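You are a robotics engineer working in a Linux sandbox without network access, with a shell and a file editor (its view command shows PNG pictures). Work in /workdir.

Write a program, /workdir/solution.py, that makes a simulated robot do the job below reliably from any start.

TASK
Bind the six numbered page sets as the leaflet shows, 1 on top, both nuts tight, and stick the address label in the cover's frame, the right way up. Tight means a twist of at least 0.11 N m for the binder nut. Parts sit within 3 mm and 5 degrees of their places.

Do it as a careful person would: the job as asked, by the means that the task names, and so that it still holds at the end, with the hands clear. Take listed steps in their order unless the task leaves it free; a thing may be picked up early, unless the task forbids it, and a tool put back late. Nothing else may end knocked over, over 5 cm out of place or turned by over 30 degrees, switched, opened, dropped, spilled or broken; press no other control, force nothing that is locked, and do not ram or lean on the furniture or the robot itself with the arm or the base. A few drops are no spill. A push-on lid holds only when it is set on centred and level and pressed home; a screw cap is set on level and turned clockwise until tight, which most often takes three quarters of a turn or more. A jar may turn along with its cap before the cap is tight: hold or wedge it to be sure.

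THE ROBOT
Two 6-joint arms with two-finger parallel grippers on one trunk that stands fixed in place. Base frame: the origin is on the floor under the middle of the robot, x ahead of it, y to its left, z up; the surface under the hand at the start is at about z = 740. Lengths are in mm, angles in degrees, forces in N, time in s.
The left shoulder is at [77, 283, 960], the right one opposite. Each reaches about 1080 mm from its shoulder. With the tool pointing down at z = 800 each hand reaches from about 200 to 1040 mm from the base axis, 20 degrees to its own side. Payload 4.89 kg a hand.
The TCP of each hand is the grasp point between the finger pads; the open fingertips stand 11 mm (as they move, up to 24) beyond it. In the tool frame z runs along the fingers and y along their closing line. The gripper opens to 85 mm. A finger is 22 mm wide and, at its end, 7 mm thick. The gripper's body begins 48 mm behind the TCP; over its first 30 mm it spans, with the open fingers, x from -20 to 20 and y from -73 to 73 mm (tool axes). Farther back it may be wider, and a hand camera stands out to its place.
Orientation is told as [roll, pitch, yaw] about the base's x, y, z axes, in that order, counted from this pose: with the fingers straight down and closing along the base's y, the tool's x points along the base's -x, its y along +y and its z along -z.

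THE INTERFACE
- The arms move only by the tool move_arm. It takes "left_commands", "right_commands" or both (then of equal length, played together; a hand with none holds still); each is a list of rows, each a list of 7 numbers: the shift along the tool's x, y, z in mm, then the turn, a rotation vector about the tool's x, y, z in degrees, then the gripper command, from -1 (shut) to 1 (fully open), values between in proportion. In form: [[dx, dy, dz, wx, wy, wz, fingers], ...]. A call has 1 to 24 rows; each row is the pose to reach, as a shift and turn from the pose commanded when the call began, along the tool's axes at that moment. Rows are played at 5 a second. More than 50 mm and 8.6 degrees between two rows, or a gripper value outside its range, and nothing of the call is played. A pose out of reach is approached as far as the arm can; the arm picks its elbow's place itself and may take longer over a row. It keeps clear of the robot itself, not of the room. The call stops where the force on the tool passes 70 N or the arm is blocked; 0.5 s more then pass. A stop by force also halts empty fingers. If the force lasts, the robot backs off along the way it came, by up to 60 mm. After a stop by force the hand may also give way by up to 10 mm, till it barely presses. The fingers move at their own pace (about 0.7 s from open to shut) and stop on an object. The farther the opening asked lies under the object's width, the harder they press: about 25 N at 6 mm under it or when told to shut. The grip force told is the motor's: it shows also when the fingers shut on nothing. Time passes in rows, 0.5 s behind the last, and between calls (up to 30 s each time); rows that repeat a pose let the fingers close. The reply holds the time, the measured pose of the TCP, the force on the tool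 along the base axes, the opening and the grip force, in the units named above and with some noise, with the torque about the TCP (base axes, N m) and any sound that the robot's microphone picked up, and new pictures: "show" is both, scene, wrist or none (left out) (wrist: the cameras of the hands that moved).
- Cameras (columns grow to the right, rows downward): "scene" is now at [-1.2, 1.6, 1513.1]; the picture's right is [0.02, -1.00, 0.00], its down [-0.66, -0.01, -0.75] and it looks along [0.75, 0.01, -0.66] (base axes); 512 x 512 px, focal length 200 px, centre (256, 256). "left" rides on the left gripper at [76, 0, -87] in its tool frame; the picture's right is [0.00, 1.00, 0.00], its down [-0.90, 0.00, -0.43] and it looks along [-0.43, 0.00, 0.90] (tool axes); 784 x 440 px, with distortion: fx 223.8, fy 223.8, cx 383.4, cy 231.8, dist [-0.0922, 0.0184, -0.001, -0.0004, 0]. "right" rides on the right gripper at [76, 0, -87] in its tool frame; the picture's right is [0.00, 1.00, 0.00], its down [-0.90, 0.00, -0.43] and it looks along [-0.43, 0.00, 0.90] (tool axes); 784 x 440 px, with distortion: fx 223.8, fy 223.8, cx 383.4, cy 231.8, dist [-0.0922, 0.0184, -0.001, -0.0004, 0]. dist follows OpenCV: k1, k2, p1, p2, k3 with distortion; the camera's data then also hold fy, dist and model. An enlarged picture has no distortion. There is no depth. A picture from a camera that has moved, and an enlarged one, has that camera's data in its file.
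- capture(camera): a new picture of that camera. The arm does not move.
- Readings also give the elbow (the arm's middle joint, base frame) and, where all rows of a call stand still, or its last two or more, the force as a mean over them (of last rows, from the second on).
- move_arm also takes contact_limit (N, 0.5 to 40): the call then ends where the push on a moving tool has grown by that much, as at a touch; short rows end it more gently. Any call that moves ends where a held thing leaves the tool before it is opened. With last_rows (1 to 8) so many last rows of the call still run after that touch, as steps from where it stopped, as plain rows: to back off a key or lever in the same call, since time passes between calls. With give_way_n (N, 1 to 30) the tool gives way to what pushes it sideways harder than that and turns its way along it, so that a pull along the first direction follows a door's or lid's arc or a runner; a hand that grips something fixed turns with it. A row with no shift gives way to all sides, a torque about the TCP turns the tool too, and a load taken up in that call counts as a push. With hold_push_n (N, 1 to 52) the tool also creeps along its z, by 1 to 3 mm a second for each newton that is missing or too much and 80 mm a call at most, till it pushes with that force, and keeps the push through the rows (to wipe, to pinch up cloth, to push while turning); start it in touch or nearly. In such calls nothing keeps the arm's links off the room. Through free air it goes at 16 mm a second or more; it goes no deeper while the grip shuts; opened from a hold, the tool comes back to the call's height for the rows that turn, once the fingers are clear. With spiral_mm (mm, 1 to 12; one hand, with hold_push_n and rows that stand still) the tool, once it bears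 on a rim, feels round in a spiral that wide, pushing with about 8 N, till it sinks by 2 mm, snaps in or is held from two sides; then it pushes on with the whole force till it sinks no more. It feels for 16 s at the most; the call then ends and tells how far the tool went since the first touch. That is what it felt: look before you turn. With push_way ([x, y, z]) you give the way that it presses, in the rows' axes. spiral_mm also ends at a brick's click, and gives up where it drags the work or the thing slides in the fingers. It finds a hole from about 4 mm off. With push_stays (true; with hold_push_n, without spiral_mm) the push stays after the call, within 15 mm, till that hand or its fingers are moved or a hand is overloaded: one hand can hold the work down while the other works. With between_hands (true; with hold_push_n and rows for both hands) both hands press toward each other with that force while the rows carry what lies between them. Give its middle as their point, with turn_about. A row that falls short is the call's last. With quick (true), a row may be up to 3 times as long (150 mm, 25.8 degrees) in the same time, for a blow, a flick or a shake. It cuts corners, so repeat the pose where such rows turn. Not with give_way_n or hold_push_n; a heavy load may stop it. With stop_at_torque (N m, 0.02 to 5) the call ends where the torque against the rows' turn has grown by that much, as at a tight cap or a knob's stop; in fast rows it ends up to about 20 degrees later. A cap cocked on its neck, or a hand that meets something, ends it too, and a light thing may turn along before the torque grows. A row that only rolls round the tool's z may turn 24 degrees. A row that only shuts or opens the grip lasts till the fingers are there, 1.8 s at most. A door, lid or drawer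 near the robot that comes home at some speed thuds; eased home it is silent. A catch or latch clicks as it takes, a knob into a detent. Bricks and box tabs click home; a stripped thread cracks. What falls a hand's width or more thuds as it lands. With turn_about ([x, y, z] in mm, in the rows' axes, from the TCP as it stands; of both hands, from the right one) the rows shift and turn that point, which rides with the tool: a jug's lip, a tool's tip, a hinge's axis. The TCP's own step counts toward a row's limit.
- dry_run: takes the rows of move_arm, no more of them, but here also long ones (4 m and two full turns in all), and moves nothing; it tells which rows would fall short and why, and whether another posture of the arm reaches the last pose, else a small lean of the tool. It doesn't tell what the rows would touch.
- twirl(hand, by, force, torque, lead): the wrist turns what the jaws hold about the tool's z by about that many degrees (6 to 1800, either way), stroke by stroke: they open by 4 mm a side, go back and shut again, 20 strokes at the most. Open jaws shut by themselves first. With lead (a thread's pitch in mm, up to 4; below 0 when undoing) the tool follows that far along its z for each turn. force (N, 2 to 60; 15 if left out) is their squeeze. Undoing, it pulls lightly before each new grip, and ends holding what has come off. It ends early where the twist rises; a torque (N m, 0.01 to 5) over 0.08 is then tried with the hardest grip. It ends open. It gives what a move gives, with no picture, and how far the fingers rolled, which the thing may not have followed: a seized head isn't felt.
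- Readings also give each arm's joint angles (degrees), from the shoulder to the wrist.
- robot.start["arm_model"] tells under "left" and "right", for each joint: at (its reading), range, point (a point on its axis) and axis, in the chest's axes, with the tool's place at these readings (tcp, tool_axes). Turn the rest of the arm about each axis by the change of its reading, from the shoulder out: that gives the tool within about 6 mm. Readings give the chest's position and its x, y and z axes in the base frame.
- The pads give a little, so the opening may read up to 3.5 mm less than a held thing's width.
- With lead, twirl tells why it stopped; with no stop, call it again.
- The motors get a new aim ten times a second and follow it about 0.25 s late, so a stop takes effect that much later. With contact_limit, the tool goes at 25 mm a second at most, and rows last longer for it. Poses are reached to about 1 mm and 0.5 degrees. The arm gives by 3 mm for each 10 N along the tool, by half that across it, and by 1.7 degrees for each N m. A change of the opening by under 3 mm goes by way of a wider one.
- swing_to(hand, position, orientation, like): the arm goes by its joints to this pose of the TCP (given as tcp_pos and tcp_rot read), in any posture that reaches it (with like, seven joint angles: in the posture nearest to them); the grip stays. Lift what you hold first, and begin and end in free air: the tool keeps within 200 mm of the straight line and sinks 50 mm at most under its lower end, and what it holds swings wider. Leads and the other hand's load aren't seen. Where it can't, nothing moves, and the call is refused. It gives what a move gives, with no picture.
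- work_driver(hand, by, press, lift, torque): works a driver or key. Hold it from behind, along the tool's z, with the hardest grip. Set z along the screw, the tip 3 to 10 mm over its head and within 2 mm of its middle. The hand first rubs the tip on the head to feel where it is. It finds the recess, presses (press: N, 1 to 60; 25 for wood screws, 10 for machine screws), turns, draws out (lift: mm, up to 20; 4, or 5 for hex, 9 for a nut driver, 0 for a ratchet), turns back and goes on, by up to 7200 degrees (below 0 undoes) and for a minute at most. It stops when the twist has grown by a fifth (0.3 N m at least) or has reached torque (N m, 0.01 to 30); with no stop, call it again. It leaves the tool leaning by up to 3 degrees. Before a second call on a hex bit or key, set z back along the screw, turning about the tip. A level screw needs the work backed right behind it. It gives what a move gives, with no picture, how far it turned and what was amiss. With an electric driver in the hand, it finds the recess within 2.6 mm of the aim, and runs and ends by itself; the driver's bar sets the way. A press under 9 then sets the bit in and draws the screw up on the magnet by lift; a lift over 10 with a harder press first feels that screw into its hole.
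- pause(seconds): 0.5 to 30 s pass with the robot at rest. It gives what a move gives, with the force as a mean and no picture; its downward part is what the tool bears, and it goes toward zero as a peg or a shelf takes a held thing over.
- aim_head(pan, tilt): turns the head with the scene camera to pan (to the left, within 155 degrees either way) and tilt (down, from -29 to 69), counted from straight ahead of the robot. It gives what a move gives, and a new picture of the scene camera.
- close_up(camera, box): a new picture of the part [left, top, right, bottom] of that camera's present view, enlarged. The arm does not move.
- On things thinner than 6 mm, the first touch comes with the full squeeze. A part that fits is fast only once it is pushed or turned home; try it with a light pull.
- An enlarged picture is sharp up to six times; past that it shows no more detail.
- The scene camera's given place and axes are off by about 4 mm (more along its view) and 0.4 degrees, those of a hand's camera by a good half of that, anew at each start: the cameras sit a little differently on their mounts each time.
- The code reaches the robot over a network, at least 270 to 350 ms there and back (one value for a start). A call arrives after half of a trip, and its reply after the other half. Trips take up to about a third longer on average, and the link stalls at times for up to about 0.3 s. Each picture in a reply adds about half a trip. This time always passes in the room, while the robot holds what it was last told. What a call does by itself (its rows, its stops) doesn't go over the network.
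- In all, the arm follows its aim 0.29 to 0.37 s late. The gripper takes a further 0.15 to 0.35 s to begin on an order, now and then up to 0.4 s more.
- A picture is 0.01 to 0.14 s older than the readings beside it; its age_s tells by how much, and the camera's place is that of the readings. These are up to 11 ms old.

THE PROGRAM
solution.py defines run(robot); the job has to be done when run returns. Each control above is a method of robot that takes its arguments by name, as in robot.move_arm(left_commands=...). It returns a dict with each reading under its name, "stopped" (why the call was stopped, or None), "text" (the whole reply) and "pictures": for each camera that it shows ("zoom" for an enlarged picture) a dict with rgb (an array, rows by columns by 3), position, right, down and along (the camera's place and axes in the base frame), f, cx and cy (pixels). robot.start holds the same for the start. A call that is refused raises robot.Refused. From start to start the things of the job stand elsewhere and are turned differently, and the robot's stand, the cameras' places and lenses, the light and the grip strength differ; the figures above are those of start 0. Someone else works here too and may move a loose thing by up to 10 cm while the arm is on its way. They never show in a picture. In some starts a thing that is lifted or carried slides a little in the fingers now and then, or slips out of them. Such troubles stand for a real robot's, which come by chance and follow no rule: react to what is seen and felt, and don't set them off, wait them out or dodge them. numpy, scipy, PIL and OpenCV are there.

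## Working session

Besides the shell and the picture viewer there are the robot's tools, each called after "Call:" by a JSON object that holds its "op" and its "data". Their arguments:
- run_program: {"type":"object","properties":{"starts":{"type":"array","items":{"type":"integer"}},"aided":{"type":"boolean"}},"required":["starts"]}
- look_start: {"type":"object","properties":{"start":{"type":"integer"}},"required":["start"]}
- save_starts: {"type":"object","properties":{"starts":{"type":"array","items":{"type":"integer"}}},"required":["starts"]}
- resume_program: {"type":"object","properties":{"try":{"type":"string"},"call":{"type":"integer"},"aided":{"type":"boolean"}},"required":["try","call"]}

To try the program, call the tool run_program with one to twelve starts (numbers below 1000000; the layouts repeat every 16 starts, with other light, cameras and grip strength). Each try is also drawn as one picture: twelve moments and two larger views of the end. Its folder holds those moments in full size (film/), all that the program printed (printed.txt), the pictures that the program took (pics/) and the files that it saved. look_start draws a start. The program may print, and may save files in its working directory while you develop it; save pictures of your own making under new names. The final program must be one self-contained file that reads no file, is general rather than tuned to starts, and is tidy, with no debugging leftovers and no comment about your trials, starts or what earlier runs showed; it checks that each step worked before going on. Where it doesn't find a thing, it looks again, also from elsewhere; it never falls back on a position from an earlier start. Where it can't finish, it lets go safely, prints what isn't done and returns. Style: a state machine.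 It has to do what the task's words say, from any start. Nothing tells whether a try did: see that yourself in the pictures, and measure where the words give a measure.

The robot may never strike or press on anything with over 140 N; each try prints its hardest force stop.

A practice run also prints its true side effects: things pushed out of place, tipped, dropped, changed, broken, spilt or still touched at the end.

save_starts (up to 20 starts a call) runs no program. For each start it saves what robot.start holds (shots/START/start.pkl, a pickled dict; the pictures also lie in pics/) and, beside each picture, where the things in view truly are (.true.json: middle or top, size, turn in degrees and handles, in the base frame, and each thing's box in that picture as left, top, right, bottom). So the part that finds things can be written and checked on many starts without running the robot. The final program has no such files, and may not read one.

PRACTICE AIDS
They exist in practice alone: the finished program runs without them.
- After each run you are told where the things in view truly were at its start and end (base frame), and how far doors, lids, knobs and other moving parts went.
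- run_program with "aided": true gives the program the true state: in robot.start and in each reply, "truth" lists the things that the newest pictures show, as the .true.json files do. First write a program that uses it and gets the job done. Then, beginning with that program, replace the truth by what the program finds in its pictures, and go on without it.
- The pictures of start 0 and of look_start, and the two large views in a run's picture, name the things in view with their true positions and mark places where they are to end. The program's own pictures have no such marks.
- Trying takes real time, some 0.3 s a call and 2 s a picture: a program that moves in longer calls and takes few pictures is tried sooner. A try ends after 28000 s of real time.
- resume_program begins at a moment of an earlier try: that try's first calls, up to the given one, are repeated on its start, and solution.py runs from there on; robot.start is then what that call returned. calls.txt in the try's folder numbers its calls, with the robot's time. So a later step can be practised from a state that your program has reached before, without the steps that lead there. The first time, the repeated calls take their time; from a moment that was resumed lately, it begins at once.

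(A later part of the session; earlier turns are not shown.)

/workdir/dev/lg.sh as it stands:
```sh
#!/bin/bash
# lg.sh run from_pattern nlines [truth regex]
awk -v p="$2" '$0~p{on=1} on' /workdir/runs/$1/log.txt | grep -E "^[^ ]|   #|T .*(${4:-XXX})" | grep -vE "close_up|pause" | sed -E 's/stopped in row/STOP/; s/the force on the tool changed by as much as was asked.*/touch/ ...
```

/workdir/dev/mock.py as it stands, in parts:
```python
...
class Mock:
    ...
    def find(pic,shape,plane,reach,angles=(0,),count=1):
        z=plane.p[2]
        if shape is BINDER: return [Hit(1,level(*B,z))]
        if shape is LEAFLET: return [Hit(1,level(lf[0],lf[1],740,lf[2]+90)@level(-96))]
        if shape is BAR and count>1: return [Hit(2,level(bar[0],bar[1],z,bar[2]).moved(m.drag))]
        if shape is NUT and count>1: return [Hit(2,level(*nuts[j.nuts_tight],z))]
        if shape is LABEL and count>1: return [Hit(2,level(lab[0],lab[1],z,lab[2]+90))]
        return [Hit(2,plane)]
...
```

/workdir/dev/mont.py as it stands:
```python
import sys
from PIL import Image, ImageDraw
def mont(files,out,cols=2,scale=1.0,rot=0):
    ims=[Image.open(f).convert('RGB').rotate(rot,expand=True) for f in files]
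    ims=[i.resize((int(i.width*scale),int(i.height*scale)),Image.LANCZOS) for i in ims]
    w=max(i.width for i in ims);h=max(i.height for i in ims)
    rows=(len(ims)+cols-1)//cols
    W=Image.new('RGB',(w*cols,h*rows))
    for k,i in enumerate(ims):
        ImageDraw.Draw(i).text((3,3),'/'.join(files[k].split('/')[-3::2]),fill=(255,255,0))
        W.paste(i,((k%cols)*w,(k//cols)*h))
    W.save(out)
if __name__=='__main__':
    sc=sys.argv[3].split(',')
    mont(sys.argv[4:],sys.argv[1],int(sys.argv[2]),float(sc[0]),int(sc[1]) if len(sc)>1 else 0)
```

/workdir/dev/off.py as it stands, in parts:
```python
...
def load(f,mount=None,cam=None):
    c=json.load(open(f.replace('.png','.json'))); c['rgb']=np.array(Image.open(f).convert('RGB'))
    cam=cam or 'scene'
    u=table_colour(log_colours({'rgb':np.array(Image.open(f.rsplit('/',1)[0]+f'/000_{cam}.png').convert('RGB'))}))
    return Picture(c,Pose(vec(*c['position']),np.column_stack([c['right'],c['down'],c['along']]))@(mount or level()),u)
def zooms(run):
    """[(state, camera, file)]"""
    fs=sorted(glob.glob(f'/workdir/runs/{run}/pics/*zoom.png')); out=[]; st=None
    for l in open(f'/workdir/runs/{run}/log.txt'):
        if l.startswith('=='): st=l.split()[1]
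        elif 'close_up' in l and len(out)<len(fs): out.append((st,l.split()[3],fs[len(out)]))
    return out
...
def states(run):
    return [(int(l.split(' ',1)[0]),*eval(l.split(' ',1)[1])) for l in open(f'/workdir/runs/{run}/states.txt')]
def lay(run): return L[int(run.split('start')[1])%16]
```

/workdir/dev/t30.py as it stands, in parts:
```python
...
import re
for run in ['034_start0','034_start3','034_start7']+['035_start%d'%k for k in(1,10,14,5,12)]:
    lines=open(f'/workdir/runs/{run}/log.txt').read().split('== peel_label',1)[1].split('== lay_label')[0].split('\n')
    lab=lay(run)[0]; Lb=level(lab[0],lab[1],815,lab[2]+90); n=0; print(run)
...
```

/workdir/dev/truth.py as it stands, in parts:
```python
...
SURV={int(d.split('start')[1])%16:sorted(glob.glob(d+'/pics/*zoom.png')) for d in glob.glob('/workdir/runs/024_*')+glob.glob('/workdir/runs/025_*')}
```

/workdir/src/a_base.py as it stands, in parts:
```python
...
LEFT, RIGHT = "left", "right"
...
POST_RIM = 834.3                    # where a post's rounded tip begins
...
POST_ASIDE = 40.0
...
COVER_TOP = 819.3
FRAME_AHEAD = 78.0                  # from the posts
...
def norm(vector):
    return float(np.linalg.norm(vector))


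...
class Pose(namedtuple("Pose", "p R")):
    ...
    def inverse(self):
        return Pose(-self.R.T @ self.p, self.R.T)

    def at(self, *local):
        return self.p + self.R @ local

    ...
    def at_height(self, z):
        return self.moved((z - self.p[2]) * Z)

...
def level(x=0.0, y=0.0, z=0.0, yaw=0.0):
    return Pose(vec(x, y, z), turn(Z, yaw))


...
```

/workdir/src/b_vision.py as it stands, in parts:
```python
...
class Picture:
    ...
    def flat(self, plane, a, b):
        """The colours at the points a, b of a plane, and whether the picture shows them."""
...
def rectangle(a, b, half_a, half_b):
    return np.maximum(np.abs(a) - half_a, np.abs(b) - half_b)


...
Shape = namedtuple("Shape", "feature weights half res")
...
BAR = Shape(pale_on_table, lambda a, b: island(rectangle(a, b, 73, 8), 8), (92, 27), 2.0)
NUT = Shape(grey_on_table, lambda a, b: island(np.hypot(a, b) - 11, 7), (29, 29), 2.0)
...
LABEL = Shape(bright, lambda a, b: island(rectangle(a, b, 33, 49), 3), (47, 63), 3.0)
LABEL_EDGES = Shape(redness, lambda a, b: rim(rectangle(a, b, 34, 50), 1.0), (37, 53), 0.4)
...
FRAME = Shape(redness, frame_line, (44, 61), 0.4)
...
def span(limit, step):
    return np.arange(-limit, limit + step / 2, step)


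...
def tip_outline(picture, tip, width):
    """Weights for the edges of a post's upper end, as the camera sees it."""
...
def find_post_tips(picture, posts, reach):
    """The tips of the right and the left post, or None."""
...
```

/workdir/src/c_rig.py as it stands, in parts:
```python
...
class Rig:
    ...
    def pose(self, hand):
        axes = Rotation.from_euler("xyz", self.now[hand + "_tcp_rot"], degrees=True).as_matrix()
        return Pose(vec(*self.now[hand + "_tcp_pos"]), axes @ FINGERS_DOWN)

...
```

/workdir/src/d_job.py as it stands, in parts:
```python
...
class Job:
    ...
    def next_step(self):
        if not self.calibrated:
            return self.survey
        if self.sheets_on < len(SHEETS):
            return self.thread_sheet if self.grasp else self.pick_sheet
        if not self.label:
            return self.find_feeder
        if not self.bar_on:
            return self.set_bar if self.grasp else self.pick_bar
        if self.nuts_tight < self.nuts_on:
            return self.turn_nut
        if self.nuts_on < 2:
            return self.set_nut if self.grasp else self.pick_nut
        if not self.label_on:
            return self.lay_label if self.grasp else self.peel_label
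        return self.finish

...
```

View /workdir/pics/m.png

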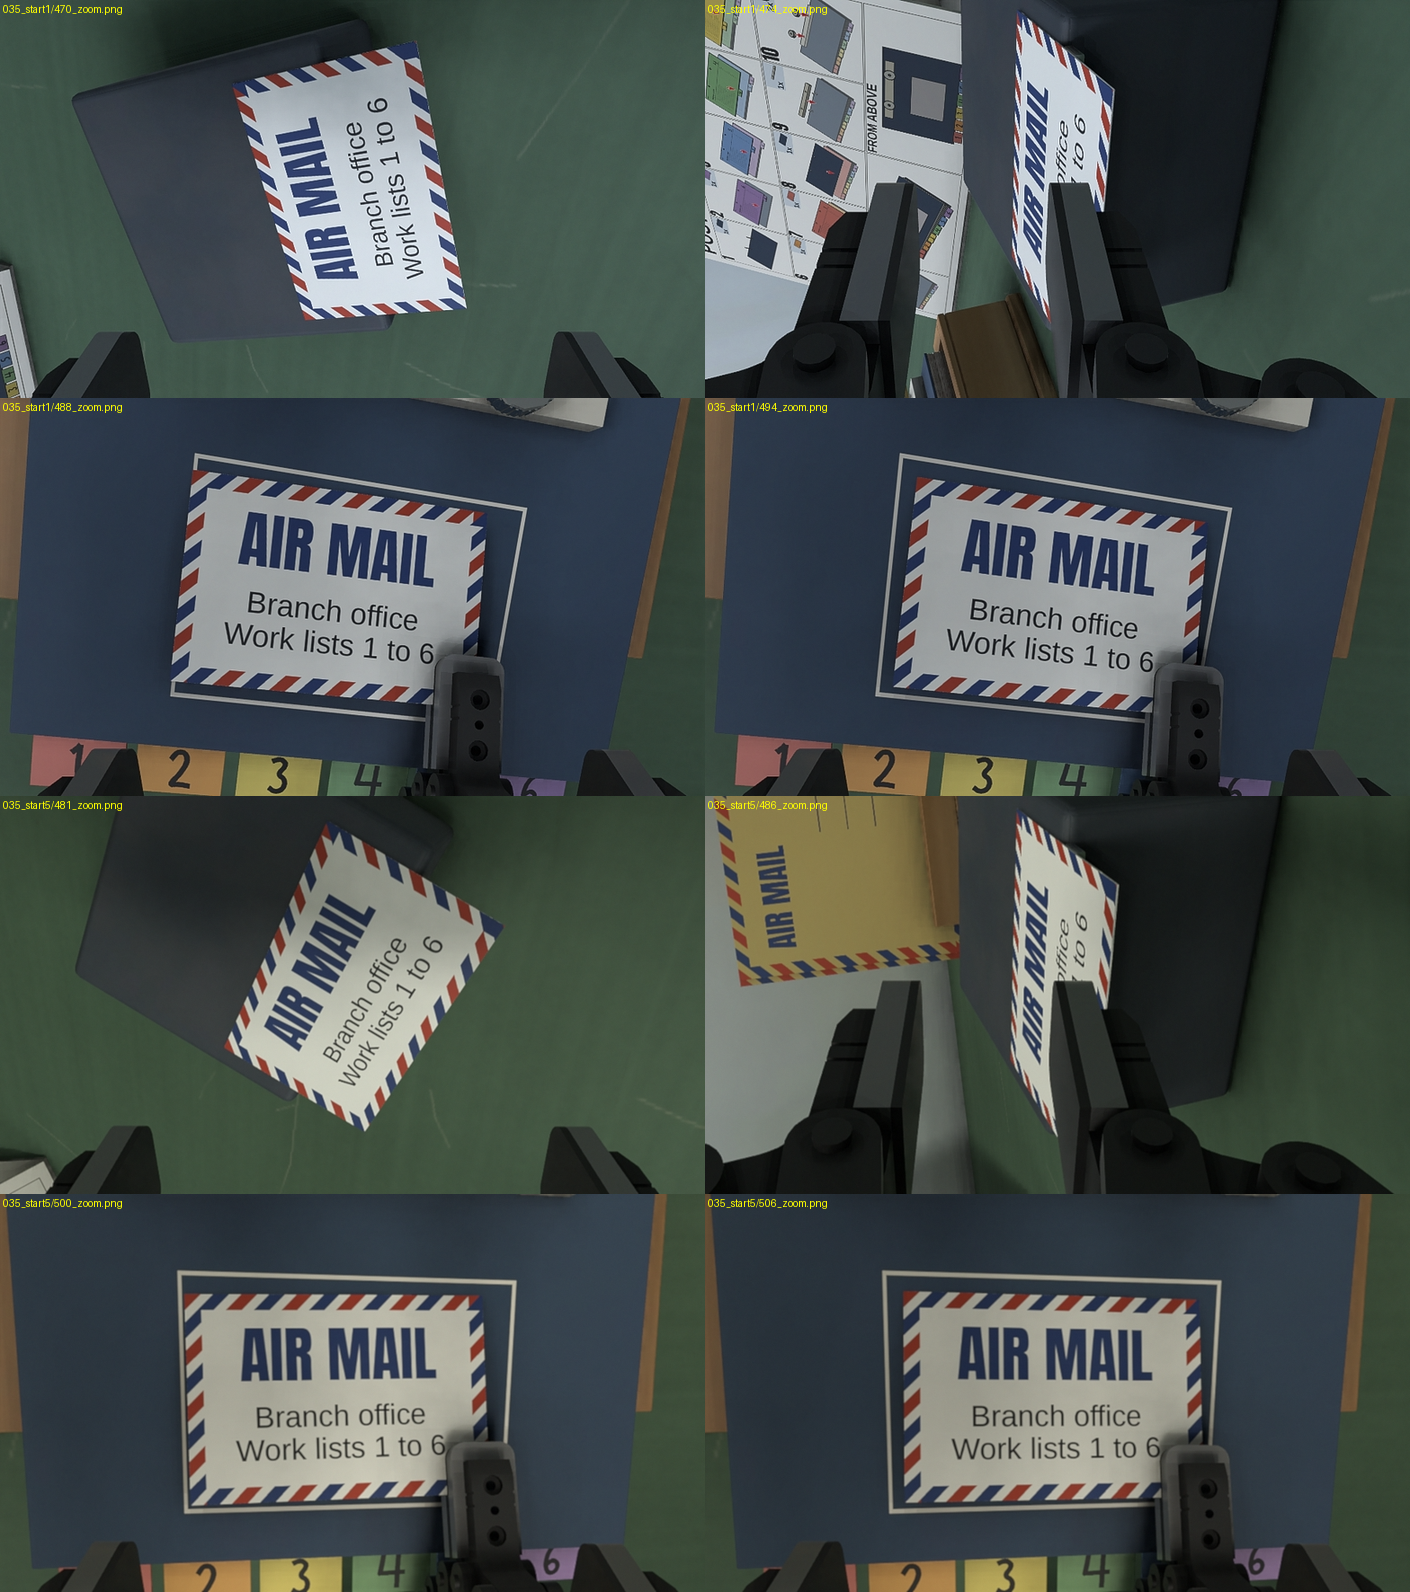

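```bash
cd /workdir/dev; cat > t32.py <<'E'
from off import *
import off,re,time
def print_of(picture, label, a0=14, ha=19, b0=20, hb=29):
    def weights(a, b):
        ink = picture.flat(label, a, b)[0][..., 0]
        part = rectangle(a - a0, b - b0, ha, hb) < 0
        return (ink - ink[part].mean()) * part
    return Shape(redness, weights, (36, 52), 0.4)
for run in ('035_start1','035_start5','035_start10','035_start14'):
    z=zooms(run); S=states(run)
    st=[s for s in S if s[1]=='lay_label'][0]; j,r=st[2],st[3]
    p=[f for s,c,f in z if s=='peel_label'][-2]; l=[f for s,c,f in z if s=='lay_label']+[f for s,c,f in z if s=='inspect']
    P=load(p,r['mount'][RIGHT],RIGHT); lab=find(P,LABEL_EDGES,j['label'],8,span(5,0.5))[0].pose
    fr=(j['posts']@level(-FRAME_AHEAD)).at_height(COVER_TOP)
    print(run,[x for x in open(f'/workdir/runs/{run}/log.txt') if '# end' in x][0].strip())
    for k,f in enumerate(l):
        Q=load(f,r['mount'][LEFT],LEFT); F=find(Q,FRAME,fr,8,span(4,0.5))[0]; out=[]
        for args in ((14,19,20,29),(0,33,20,29),(0,33,30,19)):
            t=time.time(); h=find(Q,print_of(P,lab,*args),F.pose@level(z=1.5 if k<len(l)-1 else 0.3),15,span(10,0.5))[0]
            out.append('%.2f %s %.1f'%(h.score,F.pose.inverse().at(*h.pose.p)[:2],h.pose.yaw-F.pose.yaw))
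        print('   ',k,'%.2f'%F.score,' | '.join(out),'%.1fs'%(time.time()-t))
E
timeout 250 python3 t32.py
```

```text
035_start1 # end 0.911 0.739 [ 0.3  -0.37  0.3 ] 0.0
    0 0.92 0.11 [ -0.67 -15.2 ] -1.0 | 0.08 [10.89 12.95] -1.0 | 0.09 [-9.35 15.2 ] 8.0 1.0s
    1 0.71 1.26 [1.86 6.44] 1.0 | 1.09 [1.74 6.49] 0.5 | 1.16 [1.6  6.68] 0.0 1.1s
    2 0.65 1.28 [-5.61  0.72] 0.0 | 1.07 [-5.67  0.61] 0.5 | 1.16 [-5.65  0.78] 0.5 1.0s
    3 0.81 1.26 [-0.17  0.61] -0.5 | 1.09 [-0.06  0.53] 0.5 | 1.17 [-0.11  0.72] 0.0 0.6s
    4 0.94 1.26 [ 0.38 -0.3 ] 0.5 | 1.21 [ 0.28 -0.24] 0.0 | 1.20 [ 0.25 -0.22] 0.0 0.7s
035_start5 # end 0.954 0.745 [-0.01 -0.45  0.3 ] -0.5
    0 0.96 0.13 [ -0.62 -15.2 ] -1.0 | 0.09 [12.37 13.04] 1.5 | 0.13 [-9.7 15.2] 8.5 0.7s
    1 0.74 1.22 [-0.1   4.29] 1.0 | 1.07 [-0.    4.19] 1.5 | 1.12 [-0.17  4.34] 1.5 0.8s
    2 0.61 1.21 [-7.29 -0.89] 1.0 | 1.04 [-7.21 -1.  ] 2.0 | 1.09 [-7.3  -0.85] 1.5 0.8s
    3 0.83 1.21 [0.05 0.5 ] 0.0 | 1.07 [-0.11  0.41] 0.5 | 1.10 [-0.04  0.56] 0.5 0.8s
    4 0.97 1.15 [ 0.01 -0.41] -1.0 | 1.10 [-0.02 -0.41] -1.0 | 1.12 [-0.04 -0.42] -1.0 0.6s
035_start10 # end 0.95 0.758 [ 0.07 -0.22  0.3 ] 0.0
    0 0.95 0.11 [11.51 12.55] 0.0 | 0.09 [11.23 12.89] -0.5 | 0.12 [-9.39 15.2 ] 8.0 0.7s
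    1 0.77 1.23 [1.51 4.28] 0.5 | 1.01 [1.38 4.27] 0.5 | 1.08 [1.35 4.44] 0.5 0.6s
    2 0.64 1.20 [-4.96 -0.9 ] 0.5 | 0.98 [-5.13 -0.9 ] 0.5 | 1.05 [-5.12 -0.75] 0.5 0.7s
    3 0.77 1.21 [-0.7   1.12] 0.0 | 1.00 [-0.63  0.96] 0.5 | 1.07 [-0.82  1.15] 0.5 0.9s
    4 0.99 1.17 [-0.01 -0.04] -0.5 | 1.09 [-0.02 -0.05] 0.0 | 1.11 [-0.03 -0.02] 0.0 1.0s
035_start14 # end 0.937 0.753 [-0.9  -0.43  0.3 ] 0.0
    0 0.94 0.08 [12.33 15.2 ] 2.0 | 0.05 [12.34 13.98] 2.5 | 0.12 [-9.53 15.2 ] 8.5 0.8s
    1 0.68 1.21 [3.35 6.78] 0.5 | 1.02 [3.21 6.64] 1.0 | 1.15 [3.2  6.79] 1.0 0.7s
    2 0.72 1.18 [-3.51  1.76] 0.5 | 0.99 [-3.76  1.68] 0.5 | 1.11 [-3.91  1.88] 0.0 0.7s
    3 0.73 1.18 [-1.34  0.8 ] 0.5 | 1.00 [-1.55  0.8 ] 0.5 | 1.11 [-1.5   0.93] 0.5 0.8s
    4 0.95 1.12 [-0.92 -0.4 ] 0.0 | 1.02 [-0.98 -0.34] -0.5 | 1.10 [-0.97 -0.32] -0.5 0.7s
```

```bash
cd /workdir/dev; W=170 ./lg.sh 035_start3 'pick_nut after call 281' 42 'nut' 2>/dev/null | head -5; grep -n "^==" ../runs/035_start3/log.txt | tail -12; cat > t33.py <<'E'
from off import *
from mont import mont
run='035_start3'
z=[q for q in zooms(run) if q[0]=='pick_nut']
print(len(z)); 
S=states(run); r=S[-1][3]
fs=[]
for s,c,f in z[:34]:
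    P=load(f,r['mount'].get(c),c); out=[]
    for p in ((729,-81),(721,-178)):
        pl=level(*p,749); 
        if not P.flat(pl,np.zeros((1,1)),np.zeros((1,1)))[1].all(): out.append('-'); continue
        h=find(P,NUT,pl,10)[0]; out.append('%.2f %s'%(h.score,h.pose.p[:2]))
    print(c,f[-12:],out)
E
timeout 200 python3 t33.py
```

```text
336:== set_bar after call 167
369:== pick_nut after call 182
387:== set_nut after call 195
424:== turn_nut after call 209
647:== pick_nut after call 272
673:== recover after call 293
676:== pick_nut after call 295
703:== recover after call 320
705:== pick_nut after call 321
732:== recover after call 346
734:== pick_nut after call 347
761:== finish after call 372
41
scene 219_zoom.png ['0.00 [719. -91.]', '1.70 [ 718.68 -183.49]']
right 223_zoom.png ['-', '1.99 [ 720.64 -177.  ]']
right 227_zoom.png ['-', '-']
scene 318_zoom.png ['0.00 [719. -91.]', '1.71 [ 718.7  -183.63]']
scene 319_zoom.png ['-', '1.70 [ 718.69 -183.54]']
scene 320_zoom.png ['0.00 [719. -91.]', '-']
scene 321_zoom.png ['-', '-']
right 324_zoom.png ['0.34 [723.54 -80.65]', '1.76 [ 721.48 -177.19]']
right 327_zoom.png ['0.67 [729.65 -71.  ]', '2.00 [ 720.61 -177.  ]']
right 330_zoom.png ['-', '1.94 [ 721.78 -177.76]']
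right 335_zoom.png ['0.00 [719. -91.]', '1.99 [ 722.93 -176.91]']
scene 342_zoom.png ['1.67 [726.83 -86.44]', '0.00 [ 711. -188.]']
scene 343_zoom.png ['-', '0.00 [ 711. -188.]']
scene 344_zoom.png ['1.69 [726.65 -86.54]', '-']
scene 345_zoom.png ['-', '-']
right 348_zoom.png ['0.32 [725.3 -82.8]', '0.00 [ 711. -188.]']
right 351_zoom.png ['1.40 [728.74 -78.59]', '0.00 [ 711. -188.]']
right 355_zoom.png ['1.25 [729.97 -80.64]', '0.00 [ 711. -188.]']
left 359_zoom.png ['0.01 [731.87 -71.  ]', '0.05 [ 720.09 -185.6 ]']
left 362_zoom.png ['0.08 [722.63 -91.  ]', '0.30 [ 731. -168.]']
right 366_zoom.png ['-', '0.00 [ 711. -188.]']
scene 370_zoom.png ['1.66 [726.81 -86.43]', '0.00 [ 711. -188.]']
scene 371_zoom.png ['-', '0.00 [ 711. -188.]']
scene 372_zoom.png ['1.67 [726.72 -86.5 ]', '-']
scene 373_zoom.png ['-', '-']
right 376_zoom.png ['0.32 [720.44 -84.14]', '0.00 [ 711. -188.]']
right 379_zoom.png ['1.39 [728.38 -78.96]', '0.00 [ 711. -188.]']
right 382_zoom.png ['1.27 [734.48 -82.47]', '0.00 [ 711. -188.]']
left 386_zoom.png ['0.02 [721.32 -74.73]', '0.04 [ 711.   -172.75]']
left 389_zoom.png ['0.07 [722.28 -91.  ]', '0.35 [ 731. -168.]']
right 394_zoom.png ['-', '0.00 [ 711. -188.]']
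scene 397_zoom.png ['1.67 [726.77 -86.45]', '0.00 [ 711. -188.]']
scene 398_zoom.png ['-', '0.00 [ 711. -188.]']
scene 399_zoom.png ['1.69 [726.65 -86.58]', '-']
```

```bash
cd /workdir/dev; cat > t34.py <<'E'
from off import *
import re
runs=sorted(glob.glob('/workdir/runs/03[2-5]_*'))
for R in runs:
    run=R.split('/')[-1]
    try: z=zooms(run)
    except Exception as e: continue
    nuts=lay(run)[1]; bar=lay(run)[2]
    for state,shape,h,ang,tr in (('pick_nut',NUT,749,(0,),nuts),('pick_bar',BAR,746.3,span(90,3),[bar[:2]])):
        zz=[f for s,c,f in z if s==state and c=='scene'][:1]
        for f in zz:
            P=load(f); hits=find(P,shape,level(860,-150,h),(290,250),ang,4)
            print(run,state,' '.join('%s%.2f(%d,%d)'%('*' if min(norm(q.pose.p[:2]-n) for n in tr)<15 else '',q.score,*q.pose.p[:2]) for q in hits))
E
timeout 400 python3 t34.py; python3 mont.py ../pics/m.png 2 0.9 ../runs/035_start3/pics/{342,351,355,366}_zoom.png
```

```text
034_start0 pick_nut *2.00(719,-234) *1.98(963,-253) 1.15(887,-358) 1.11(988,-177)
034_start0 pick_bar *1.99(698,-36) 1.55(695,-62) 1.53(700,-9) 1.20(692,-88)
034_start3 pick_nut *1.74(785,-248) *1.72(718,-183) 1.13(863,-342) 1.10(988,-155)
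034_start3 pick_bar *1.90(916,-265) 1.53(889,-255) 1.51(942,-276) 1.18(865,-243)
034_start7 pick_nut *1.97(723,-82) *1.92(775,-126) 1.14(933,-384) 1.11(777,-244)
034_start7 pick_bar *1.98(699,28) 1.53(685,5) 1.51(712,52) 1.18(671,-16)
035_start1 pick_nut *1.99(756,-174) *1.97(745,-18) 1.16(613,-397) 1.13(1034,-364)
035_start1 pick_bar 1.32(1085,-118) 1.16(1081,-48) 1.13(1082,-91) 1.13(1084,-21)
035_start10 pick_nut *1.96(752,-379) 1.16(1014,-106) 1.09(949,-152) 1.08(949,-296)
035_start10 pick_bar 1.17(1042,-352) 1.17(1044,-378) 1.14(1080,-101) 1.10(1024,-168)
035_start12 pick_nut *1.96(834,-217) *1.96(718,-283) 1.15(1062,-318) 1.10(570,-384)
035_start12 pick_bar *1.97(749,-109) 1.58(723,-107) 1.56(776,-107) 1.25(697,-110)
035_start14 pick_nut *1.92(802,-263) *1.90(698,-345) 1.10(1015,-185) 1.08(1015,-44)
035_start14 pick_bar *1.92(935,-338) 1.45(923,-362) 1.31(948,-313) 1.29(1112,-179)
035_start3 pick_nut *1.76(785,-248) *1.69(718,-183) 1.13(864,-342) 1.10(987,-154)
035_start3 pick_bar *1.91(916,-265) 1.54(889,-255) 1.51(942,-276) 1.18(865,-243)
035_start5 pick_nut *1.98(708,-96) *1.93(646,-229) 1.12(862,-386) 1.10(898,-299)
035_start5 pick_bar *1.94(829,-214) 1.59(803,-211) 1.57(856,-217) 1.30(1087,-80)
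```

View /workdir/pics/m.png

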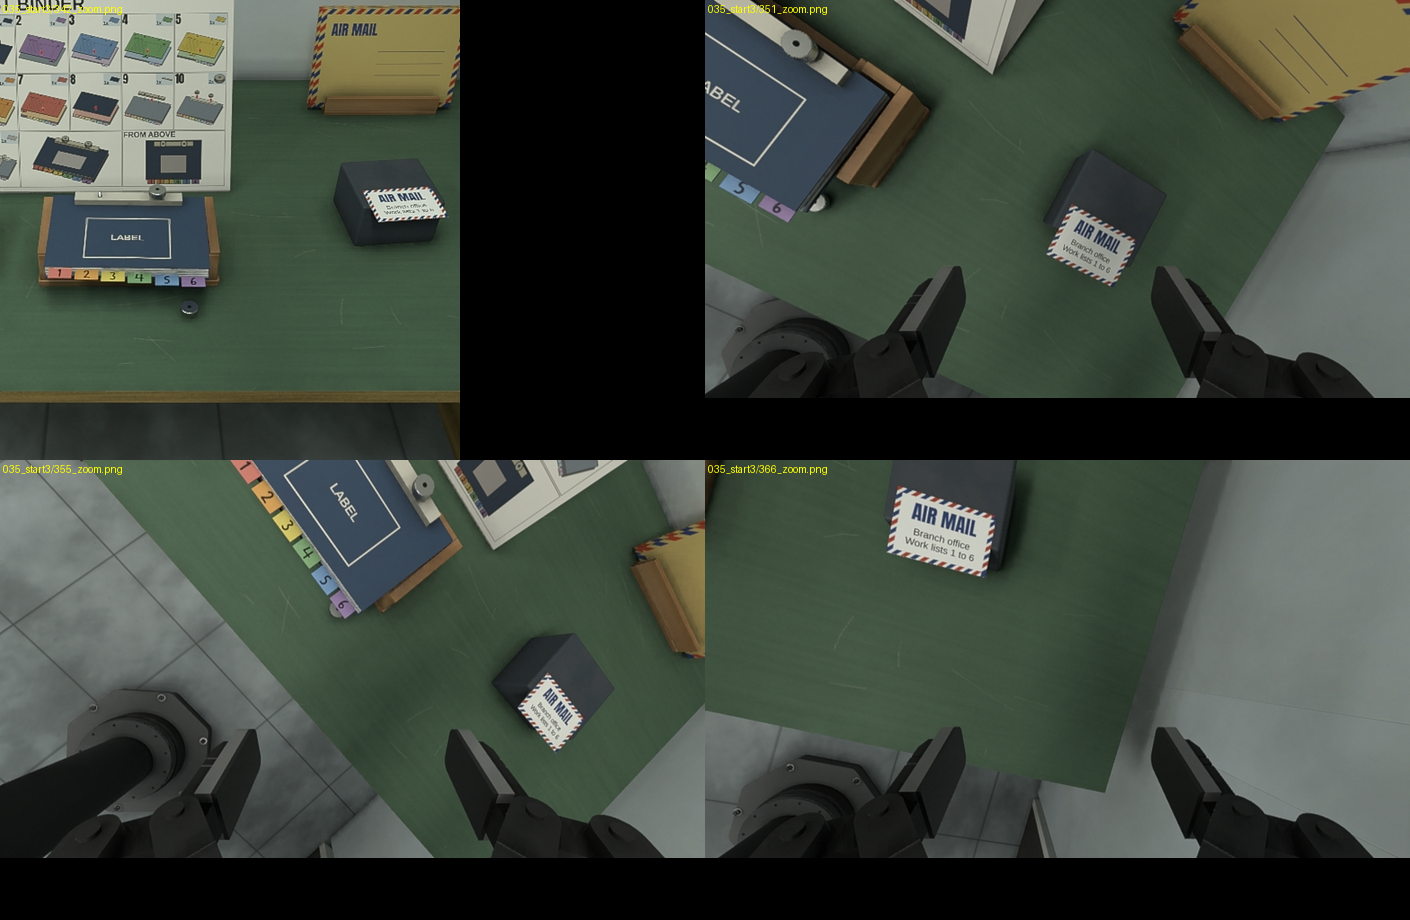

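```bash
cd /workdir; for r in runs/035_*; do echo $r; awk '/^==/{s=$2} /# tips/{m=($3<$4?$3:$4); printf "%s:%.1f ", substr(s,1,3), m} END{print ""}' $r/log.txt; done; grep -n "tips\|close_up" runs/035_start14/log.txt | head -12; ls runs/035_start14/pics | head -20 | tr '\n' ' '
```

```text
runs/035_start1
cal:3.0 cal:3.7 cal:3.8 cal:3.2 cal:2.8 cal:3.9 thr:3.8 che:1.8 thr:2.9 che:2.1 thr:3.0 che:1.7 thr:2.8 che:2.1 thr:2.9 che:2.1 thr:3.0 che:2.2 thr:3.2 che:2.6 set:2.5 
runs/035_start10
cal:1.9 cal:3.3 cal:3.4 cal:3.2 cal:2.6 cal:4.0 thr:3.7 che:2.0 thr:2.9 che:2.1 thr:3.1 che:1.7 thr:2.6 che:2.1 thr:2.9 che:2.1 thr:3.0 che:2.1 thr:3.1 che:2.7 set:2.4 
runs/035_start12
cal:3.4 cal:3.7 cal:3.6 cal:3.5 cal:3.5 cal:4.2 thr:4.1 che:2.0 thr:3.0 che:2.1 thr:3.3 che:1.8 thr:2.9 che:2.2 thr:2.8 che:2.2 thr:3.0 che:2.3 thr:3.2 che:2.8 set:2.3 
runs/035_start14
cal:1.2 cal:2.7 cal:3.3 cal:3.3 cal:2.7 cal:2.5 cal:3.5 thr:3.2 che:1.4 thr:2.3 che:2.0 thr:2.9 thr:2.9 che:1.7 thr:2.5 che:1.9 thr:2.7 che:2.0 thr:2.8 che:2.0 thr:2.9 che:2.2 set:2.6 
runs/035_start3
cal:3.0 cal:3.6 cal:3.6 cal:3.1 cal:3.1 cal:3.8 thr:3.5 che:1.8 thr:2.7 che:1.8 thr:2.7 che:1.6 thr:2.6 che:2.0 thr:2.8 che:2.1 thr:3.0 che:2.2 thr:3.2 che:2.5 set:2.6 
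runs/035_start5
cal:2.6 cal:3.3 cal:3.2 cal:2.9 cal:3.0 cal:3.5 thr:3.2 che:1.7 thr:2.7 che:2.0 thr:2.9 che:1.5 thr:2.5 che:1.9 thr:2.8 che:2.1 thr:2.8 che:2.0 thr:2.9 che:2.3 set:2.3 
17:4 6.3 close_up scene
18:5 6.3 close_up scene
19:6 6.3 close_up scene
25:9 15.6 close_up left [903.3, -77.4, 897.7] [-21.1, -0.2, 58.5]
26:   # tips 2.634 1.207
35:15 28.2 close_up scene
36:16 28.2 close_up scene
37:17 28.2 close_up scene
41:20 37.1 close_up left [897.4, -72.4, 890.6] [-20.7, -0.3, 58.9]
42:   # tips 2.722 3.374
45:23 45.3 close_up left [890.9, -99.9, 899.2] [21.3, 0.0, -121.3]
46:   # tips 3.344 4.18
000_left.json 000_left.png 000_right.json 000_right.png 000_scene.json 000_scene.png 003_scene.json 003_scene.png 004_zoom.json 004_zoom.png 005_zoom.json 005_zoom.png 006_zoom.json 006_zoom.png 010_zoom.json 010_zoom.png 017_scene.json 017_scene.png 018_zoom.json 018_zoom.png 
```

```bash
cd /workdir/dev; cat > t35.py <<'E'
from off import *
run='035_start14'
S=states(run); j=S[1][2]; print(S[1][1], j['posts'].p, j['posts'].yaw)
P=load(f'/workdir/runs/{run}/pics/010_zoom.png',None,'left')
posts=j['posts']; reach=25
right, left = (tip_outline(P, posts @ level(0, side * POST_ASIDE), 0.5) for side in (-1, 1))
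pair = Shape(edges, lambda a, b: right(a, b + POST_ASIDE) + left(a, b - POST_ASIDE), (8, 48), 0.3)
for h in find(P, pair, posts, reach, span(reach / 8, 0.5),3): print(h.score,h.pose.p,h.pose.yaw)
print(find_post_tips(P,posts,25)); print(find_post_tips(P,level(922,-100,POST_RIM),8))
for run in ['035_start%d'%k for k in (1,10,12,14,3,5)]+['034_start%d'%k for k in (0,1,10,14,3,7)]:
    S=states(run); j=S[1][2]; B=lay(run)[3]; print(run,j['posts'].p[:2]-(B[0]+62,B[1]),j['posts'].yaw)
E
python3 t35.py; python3 mont.py ../pics/m.png 2 0.9 ../runs/035_start14/pics/{010,023}_zoom.png
```

```text
calibrate [ 911.03 -100.41  834.3 ] 0.9999764115846524
1.04515540599823 [917.03 -95.38 834.3 ] 3.8749764115846532
0.8025103807449341 [ 923.28 -111.2   834.3 ] -0.1250235884153475
0.6120812892913818 [ 926.35 -119.91  834.3 ] -0.1250235884153475
  # tips 2.629824638366699 1.2026171684265137
None
  # tips 2.640894889831543 3.4950180053710938
[array([ 920.07, -135.34,  834.3 ]), array([920.39, -56.94, 834.3 ])]
035_start1 [ 1.34 -2.32] 0.0
035_start10 [-16.63  -2.77] 0.0
035_start12 [-5.31  6.15] 0.9999764115846524
035_start14 [-10.97  -0.41] 0.9999764115846524
035_start3 [-7.25 -6.01] 0.0
035_start5 [-9.25  4.64] -0.9999764115846524
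034_start0 [1.39 1.39] 0.0
034_start1 [ 1.49 -2.4 ] 0.0
034_start10 [-16.67  -2.58] 0.0
034_start14 [-10.66  -1.5 ] 0.0
034_start3 [-7.35 -5.96] 0.0
034_start7 [-8.23 -3.77] 0.9999764115846524Traceback (most recent call last):
  File "/workdir/dev/mont.py", line 15, in <module>
    mont(sys.argv[4:],sys.argv[1],int(sys.argv[2]),float(sc[0]),int(sc[1]) if len(sc)>1 else 0)
    ~~~~^^^^^^^^^^^^^^^^^^^^^^^^^^^^^^^^^^^^^^^^^^^^^^^^^^^^^^^^^^^^^^^^^^^^^^^^^^^^^^^^^^^^^^^
  File "/workdir/dev/mont.py", line 4, in mont
    ims=[Image.open(f).convert('RGB').rotate(rot,expand=True) for f in files]
         ~~~~~~~~~~^^^
    fp = builtins.open(filename, "rb")
FileNotFoundError: [Errno 2] No such file or directory: '../runs/035_start14/pics/023_zoom.png'
```

View /workdir/pics/m.png

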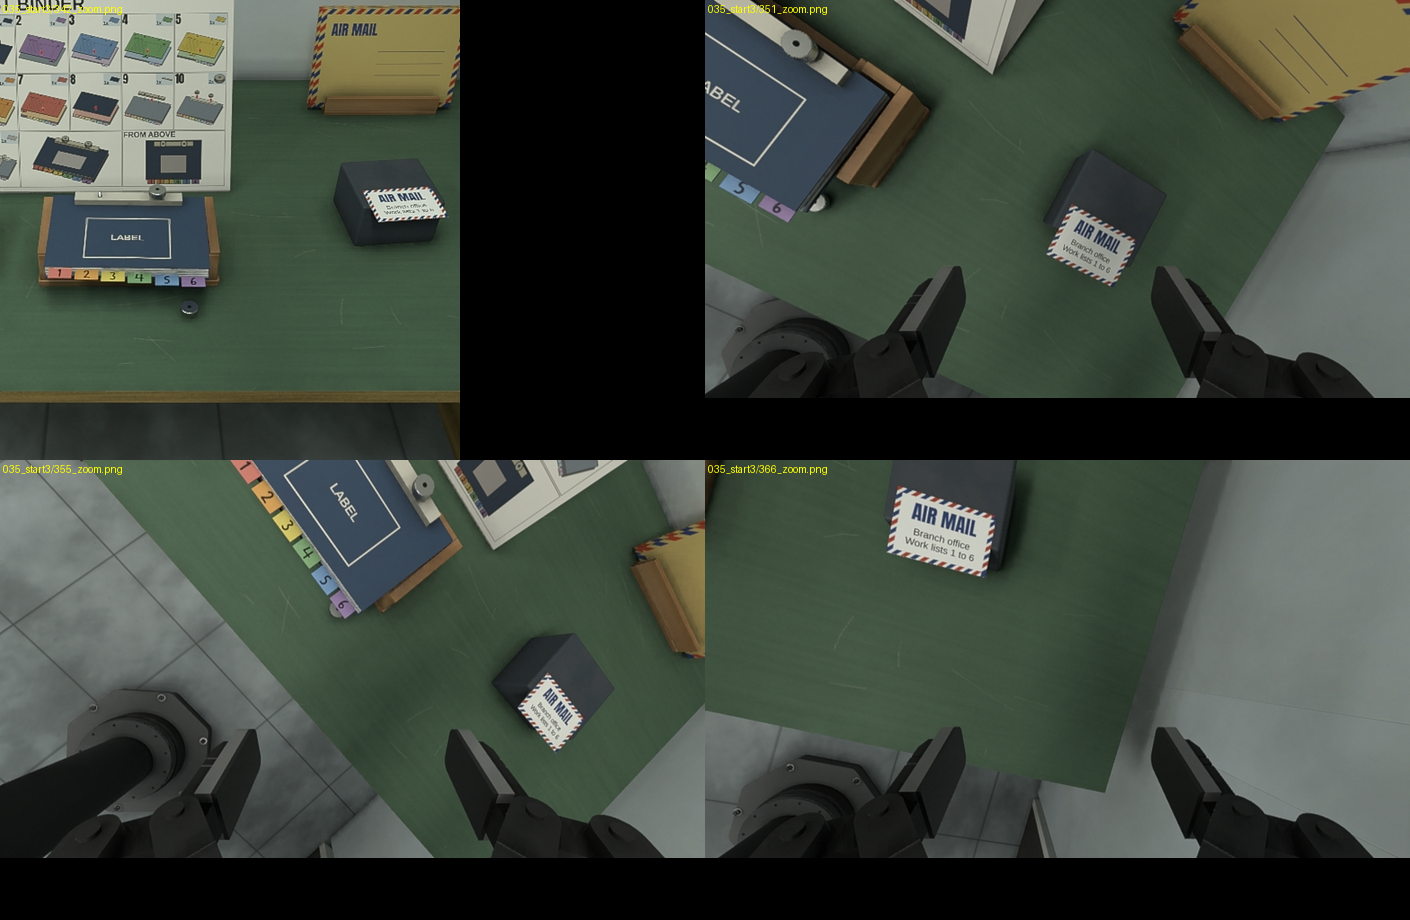

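```bash
cd /workdir/dev; cat ed.py; cat > t36.py <<'E'
from off import *
import off
def fpt(picture, posts, reach, w, fine):
    right, left = (tip_outline(picture, posts @ level(0, side * POST_ASIDE), w) for side in (-1, 1))
    pair = Shape(edges, lambda a, b: right(a, b + POST_ASIDE) + left(a, b - POST_ASIDE), (8, 48), 0.3)
    rough = find(picture, pair, posts, reach, span(reach / 8, 0.5))[0].pose
    guesses = [rough @ level(0, side * POST_ASIDE) for side in (-1, 1)]
    tips = [find(picture, Shape(edges, tip_outline(picture, guess, 0.15), (7, 7), 0.15), guess, fine)[0] for guess in guesses]
    return '%.1f %.1f yaw %.1f d %.1f'%(tips[0].score,tips[1].score,rough.yaw,norm(tips[0].pose.p-tips[1].pose.p))
for run in ['035_start%d'%k for k in (1,10,12,14,3,5)]+['034_start%d'%k for k in (0,1,10,14,3,7)]:
    S=states(run); j=S[1][2]; f=[f for s,c,f in zooms(run) if s=='calibrate'][0]; P=load(f,None,'left')
    print(run,' | '.join(fpt(P,j['posts'],25,w,fi) for w,fi in ((0.5,2),(0.5,6),(0.9,6))))
E
timeout 400 python3 t36.py
```

```text
def sub(p,pairs):
    p='/workdir/src/'+p
    s=open(p).read()
    for a,b in pairs:
        if isinstance(a,tuple):
            assert s.count(a[0])==1,(p,a,s.count(a[0]))
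            i=s.index(a[0]); j=s.index(a[1],i) if a[1] else len(s); s=s[:i]+b+s[j:]
        else:
            assert s.count(a)==1,(p,a,s.count(a)); s=s.replace(a,b)
    open(p,'w').write(s)
035_start1 3.8 3.0 yaw -0.1 d 80.3 | 3.8 3.0 yaw -0.1 d 80.3 | 3.8 3.0 yaw -0.1 d 80.3
035_start10 2.7 1.9 yaw 1.4 d 80.9 | 2.7 1.9 yaw 1.4 d 80.9 | 2.7 1.9 yaw 0.4 d 80.9
035_start12 3.3 3.8 yaw 0.4 d 81.3 | 3.3 3.8 yaw 0.4 d 81.3 | 3.4 3.7 yaw -0.1 d 81.3
035_start14 2.6 1.2 yaw 3.9 d 81.2 | 2.6 3.3 yaw 3.9 d 78.4 | 2.6 3.3 yaw 3.9 d 78.4
035_start3 3.5 3.0 yaw -0.1 d 79.8 | 3.5 3.0 yaw -0.1 d 79.8 | 3.4 3.0 yaw -0.1 d 79.8
035_start5 2.6 3.1 yaw -1.6 d 78.0 | 2.6 3.1 yaw -1.6 d 78.0 | 2.6 3.1 yaw -1.1 d 78.0
034_start0 3.3 2.9 yaw -0.1 d 79.5 | 3.3 2.9 yaw -0.1 d 79.5 | 3.3 2.9 yaw -0.1 d 79.5
034_start1 4.0 3.0 yaw -0.1 d 80.4 | 4.0 3.0 yaw -0.1 d 80.4 | 4.0 3.0 yaw -0.1 d 80.3
034_start10 2.7 1.8 yaw 1.4 d 80.9 | 2.7 1.8 yaw 1.4 d 80.9 | 2.7 1.8 yaw 0.4 d 80.9
034_start14 2.9 3.4 yaw 0.4 d 78.4 | 2.9 3.4 yaw 0.4 d 78.4 | 3.0 3.4 yaw -0.1 d 78.4
034_start3 3.5 3.1 yaw -0.1 d 79.8 | 3.5 3.1 yaw -0.1 d 79.8 | 3.5 3.1 yaw -0.1 d 79.8
034_start7 4.0 3.1 yaw 0.9 d 82.1 | 4.0 3.1 yaw 0.9 d 82.1 | 4.0 3.1 yaw 0.4 d 82.1
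```

```bash
cd /workdir; for r in runs/034_* runs/035_*; do echo $r; grep -E "nut in hand|bar in hand|# sunk|nut on post|felt|spiral" $r/log.txt | sed 's/   # //' | uniq | awk '{printf "%s | ", $0} END {print ""}' | sed 's/  */ /g; s/| nut in hand/\n   NUT/g' | cut -c1-330; done
```

```text
runs/034_start0
bar in hand [ 1.14 -1.62 0. ] 0.031 | sunk -0.401 [-0.47 -1.11 17.1 ] | sunk 16.505 [ 0.3 -0.37 0.2 ] 
   NUT 0.763 [-0.91 1.3 -0. ] | sunk 3.2 [ 0.48 -0.02 -0.2 ] | nut on post 0.951 [0.16 0.77 0. ] | nut on post 0.897 [ 0.28 -0.02 0. ] 
   NUT 0.898 [0.81 1.19 0. ] | sunk 3.003 [ 0.02 0.43 -0. ] | nut on post 0.953 [-0.14 1.35 0. ] | nut on post 0.907 [-1.11 -1.15 0. ] | 
runs/034_start1

runs/034_start10

runs/034_start14

runs/034_start3
bar in hand [0.12 2.98 0. ] -0.429 | sunk 0.588 [-0.33 -0.03 16.11] | sunk 17.141 [ 1.13 1.91 -0.44] 
   NUT 0.8 [0.15 1.56 0. ] | sunk 4.0 [-0.69 0.55 -1. ] | nut on post 0.927 [-1.16 1.19 0. ] | nut on post 0.915 [-2.25 -0.79 0. ] 
   NUT 0.901 [-1.18 1.52 0. ] | sunk 3.496 [ 0.48 -0.15 -0.5 ] | nut on post 0.935 [0.9 1.45 0. ] | nut on post 0.949 [-2.37 -4.02 0. ] | 
runs/034_start7
bar in hand [-0.2 -0.29 0. ] 0.062 | sunk 14.299 [ 0. -1.07 2.4 ] 
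   NUT 0.882 [-0.85 1.47 -0. ] | sunk 0.104 [0.34 0.11 2.9 ] | sunk 3.302 [ 0.18 -2.7 -0.3 ] | nut on post 0.944 [ 0.15 -1.61 0. ] | nut on post 0.942 [-1. 0.63 0. ] 
   NUT 0.739 [-1.06 -1.77 -0. ] | sunk 2.904 [ 0.57 -0.2 0.1 ] | nut on post 0.926 [ 0.35 -2.01 0. ] | nut on post 0.934 [-0.42 -0.62 0. ] | 
runs/035_start1
bar in hand [-0.07 0.37 -0.61] -0.037 | sunk 17.517 [ 0.38 -0.36 -0.82] 
   NUT 0.902 [-0.9 -0.19 0. ] | sunk -0.201 [-0.19 0.14 3.2 ] | sunk 3.796 [-0.91 -0.58 -0.8 ] | nut on post 0.935 [ 0.08 -0.93 0. ] | nut on post 0.939 [-1.32 0.7 0. ] 
   NUT 0.777 [-1.55 -0.3 0. ] | sunk 3.104 [ 0.74 -0.13 -0.1 ] | nut on post 0.938 [ 1.18 -0.17 0. ] | nut on post 0.943 [-0.3 -0.51 0. ] | 
runs/035_start10
bar in hand [ 0.18 0.48 -0.83] 0.191 | sunk 17.233 [ 0.46 0.1 -0.53] 
   NUT 0.753 [-0.48 0.16 0. ] | sunk 3.7 [-0.27 -0. -0.7 ] | nut on post 0.917 [-0.52 -0.28 0. ] | nut on post 0.93 [-0.24 -0.45 0. ] 
   NUT 0.766 [0.86 0.15 0. ] | sunk 3.6 [-0.8 -0.23 -0.6 ] | nut on post 0.928 [-0.8 -0.31 0. ] | nut on post 0.938 [-0.79 -1.06 0. ] | 
runs/035_start12
bar in hand [-0.17 1.07 -2.75] -0.006 | sunk 17.669 [-0.36 0.48 -0.97] 
   NUT 0.91 [-0.56 0.14 0. ] | sunk 3.4 [-0.37 -0.46 -0.4 ] | nut on post 0.951 [ 0.03 -0.57 0. ] | nut on post 0.945 [-0.33 0.1 0. ] 
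   NUT 0.908 [ 0.71 0.27 -0. ] | sunk -0.009 [0.21 0.1 3.01] | sunk 3.208 [-0.08 2.53 -0.21] | nut on post 0.943 [0.08 2.35 0. ] | nut on post 0.927 [-1.36 -0.7 0. ] | 
runs/035_start14
bar in hand [-0.13 -1.66 -0.75] -0.161 | sunk 0.357 [ 0.95 -0.64 16.34] | sunk 17.553 [-0.48 -0.49 -0.85] 
   NUT 0.873 [-0.62 -0.38 0. ] | sunk 3.196 [ 0.07 -0.68 -0.2 ] | nut on post 0.938 [-0.06 -0.05 0. ] | nut on post 0.93 [ 0.01 -0.1 0. ] 
   NUT 0.84 [-2.85 0.28 0. ] | sunk 0.101 [1.35 0.48 2.9 ] | sunk 3.711 [-0.44 0.12 -0.71] | nut on post 0.955 [0.29 0.05 0. ] | nut on post 0.94 [-1.44 0.53 0. ] | 
runs/035_start3
bar in hand [-0.17 -0.25 -0.75] -0.12 | sunk 17.261 [-0.03 0.26 -0.56] 
   NUT 0.762 [-0.37 0.07 0. ] | sunk 3.099 [-0.27 -0.63 -0.1 ] | nut on post 0.935 [-0.56 -0.84 0. ] | nut on post 0.919 [-0.35 -0.44 0. ] | 
runs/035_start5
bar in hand [-0.43 1.24 -4.88] -0.06 | sunk 17.779 [ 0.05 -1.15 -1.08] 
   NUT 0.742 [-0.25 -0.37 0. ] | sunk 3.4 [ 0.25 0.37 -0.4 ] | nut on post 0.936 [0.74 0.39 0. ] | nut on post 0.9 [-0.37 -1.73 0. ] 
   NUT 0.93 [ 2.41 -0.02 0. ] | sunk 2.417 [-0.66 0.21 0.58] | nut on post 0.929 [-0.48 0.45 0. ] | nut on post 0.919 [ 0.14 -0.69 0. ] | 
```

```bash
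cd /workdir/dev; cat > t37.py <<'E'
from off import *
from truth import SURV
import re
def show(run,f,lab):
    P=load(f); hits=find(P,LABEL,level(860,-150,816),(290,250),span(60,3),3)
    print(run,' '.join('%s%.2f(%d,%d,%d)'%('*' if norm(q.pose.p[:2]-lab[:2])<25 else '',q.score,*(q.pose.p[:2]),q.pose.yaw) for q in hits),lab)
for R in sorted(glob.glob('/workdir/runs/03[2-5]_*')):
    run=R.split('/')[-1]
    try: z=zooms(run)
    except Exception as e: continue
    for k,f in enumerate([f for s,c,f in z if s=='find_feeder' and c=='scene']):
        P=load(f); lab=lay(run)[0]; hits=find(P,LABEL,level(860,(-150,-500,200,500)[k],816),(290,250),span(60,3),3)
        print(run,k,' '.join('%s%.2f(%d,%d,%d)'%('*' if norm(q.pose.p[:2]-lab[:2])<25 else '',q.score,*(q.pose.p[:2]),q.pose.yaw) for q in hits),lab)
E
timeout 400 python3 t37.py; ls ../shots | tr '\n' ' '
```

```text
034_start0 0 *0.67(885,-399,0) 0.49(939,-11,59) 0.46(924,99,-15) (882, -410, -88)
034_start0 1 *0.89(885,-408,0) 0.35(882,-453,0) 0.34(882,-360,0) (882, -410, -88)
034_start3 0 *0.85(862,-391,6) 0.48(922,-7,0) 0.48(1038,-117,-3) (869, -389, -84)
034_start7 0 *0.83(765,-291,-9) 0.57(883,-117,59) 0.46(982,-252,-12) (771, -290, -98)
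035_start1 0 *0.77(838,-323,21) 0.51(997,99,-12) 0.49(1007,-18,0) (835, -320, -69)
035_start10 0 0.51(973,-318,59) 0.49(950,-204,-9) 0.48(848,99,0) (743, -595, -75)
035_start10 1 *0.80(727,-592,15) 0.50(1106,-460,-24) 0.49(972,-316,59) (743, -595, -75)
035_start12 0 *0.74(875,-245,0) 0.49(923,99,59) 0.46(1011,-10,0) (876, -253, -89)
035_start14 0 0.45(958,21,0) 0.45(1008,-85,24) 0.38(1148,-183,-3) (724, -498, -78)
035_start14 1 *0.80(717,-493,12) 0.31(708,-447,9) 0.29(735,-537,24) (724, -498, -78)
035_start3 0 *0.85(862,-391,6) 0.47(1038,-117,-3) 0.47(920,2,0) (869, -389, -84)
035_start5 0 *0.83(876,-341,-24) 0.52(1148,-85,0) 0.48(986,9,21) (889, -350, -112)
0 1 10 11 12 13 14 15 2 3 4 5 6 7 8 9 
```

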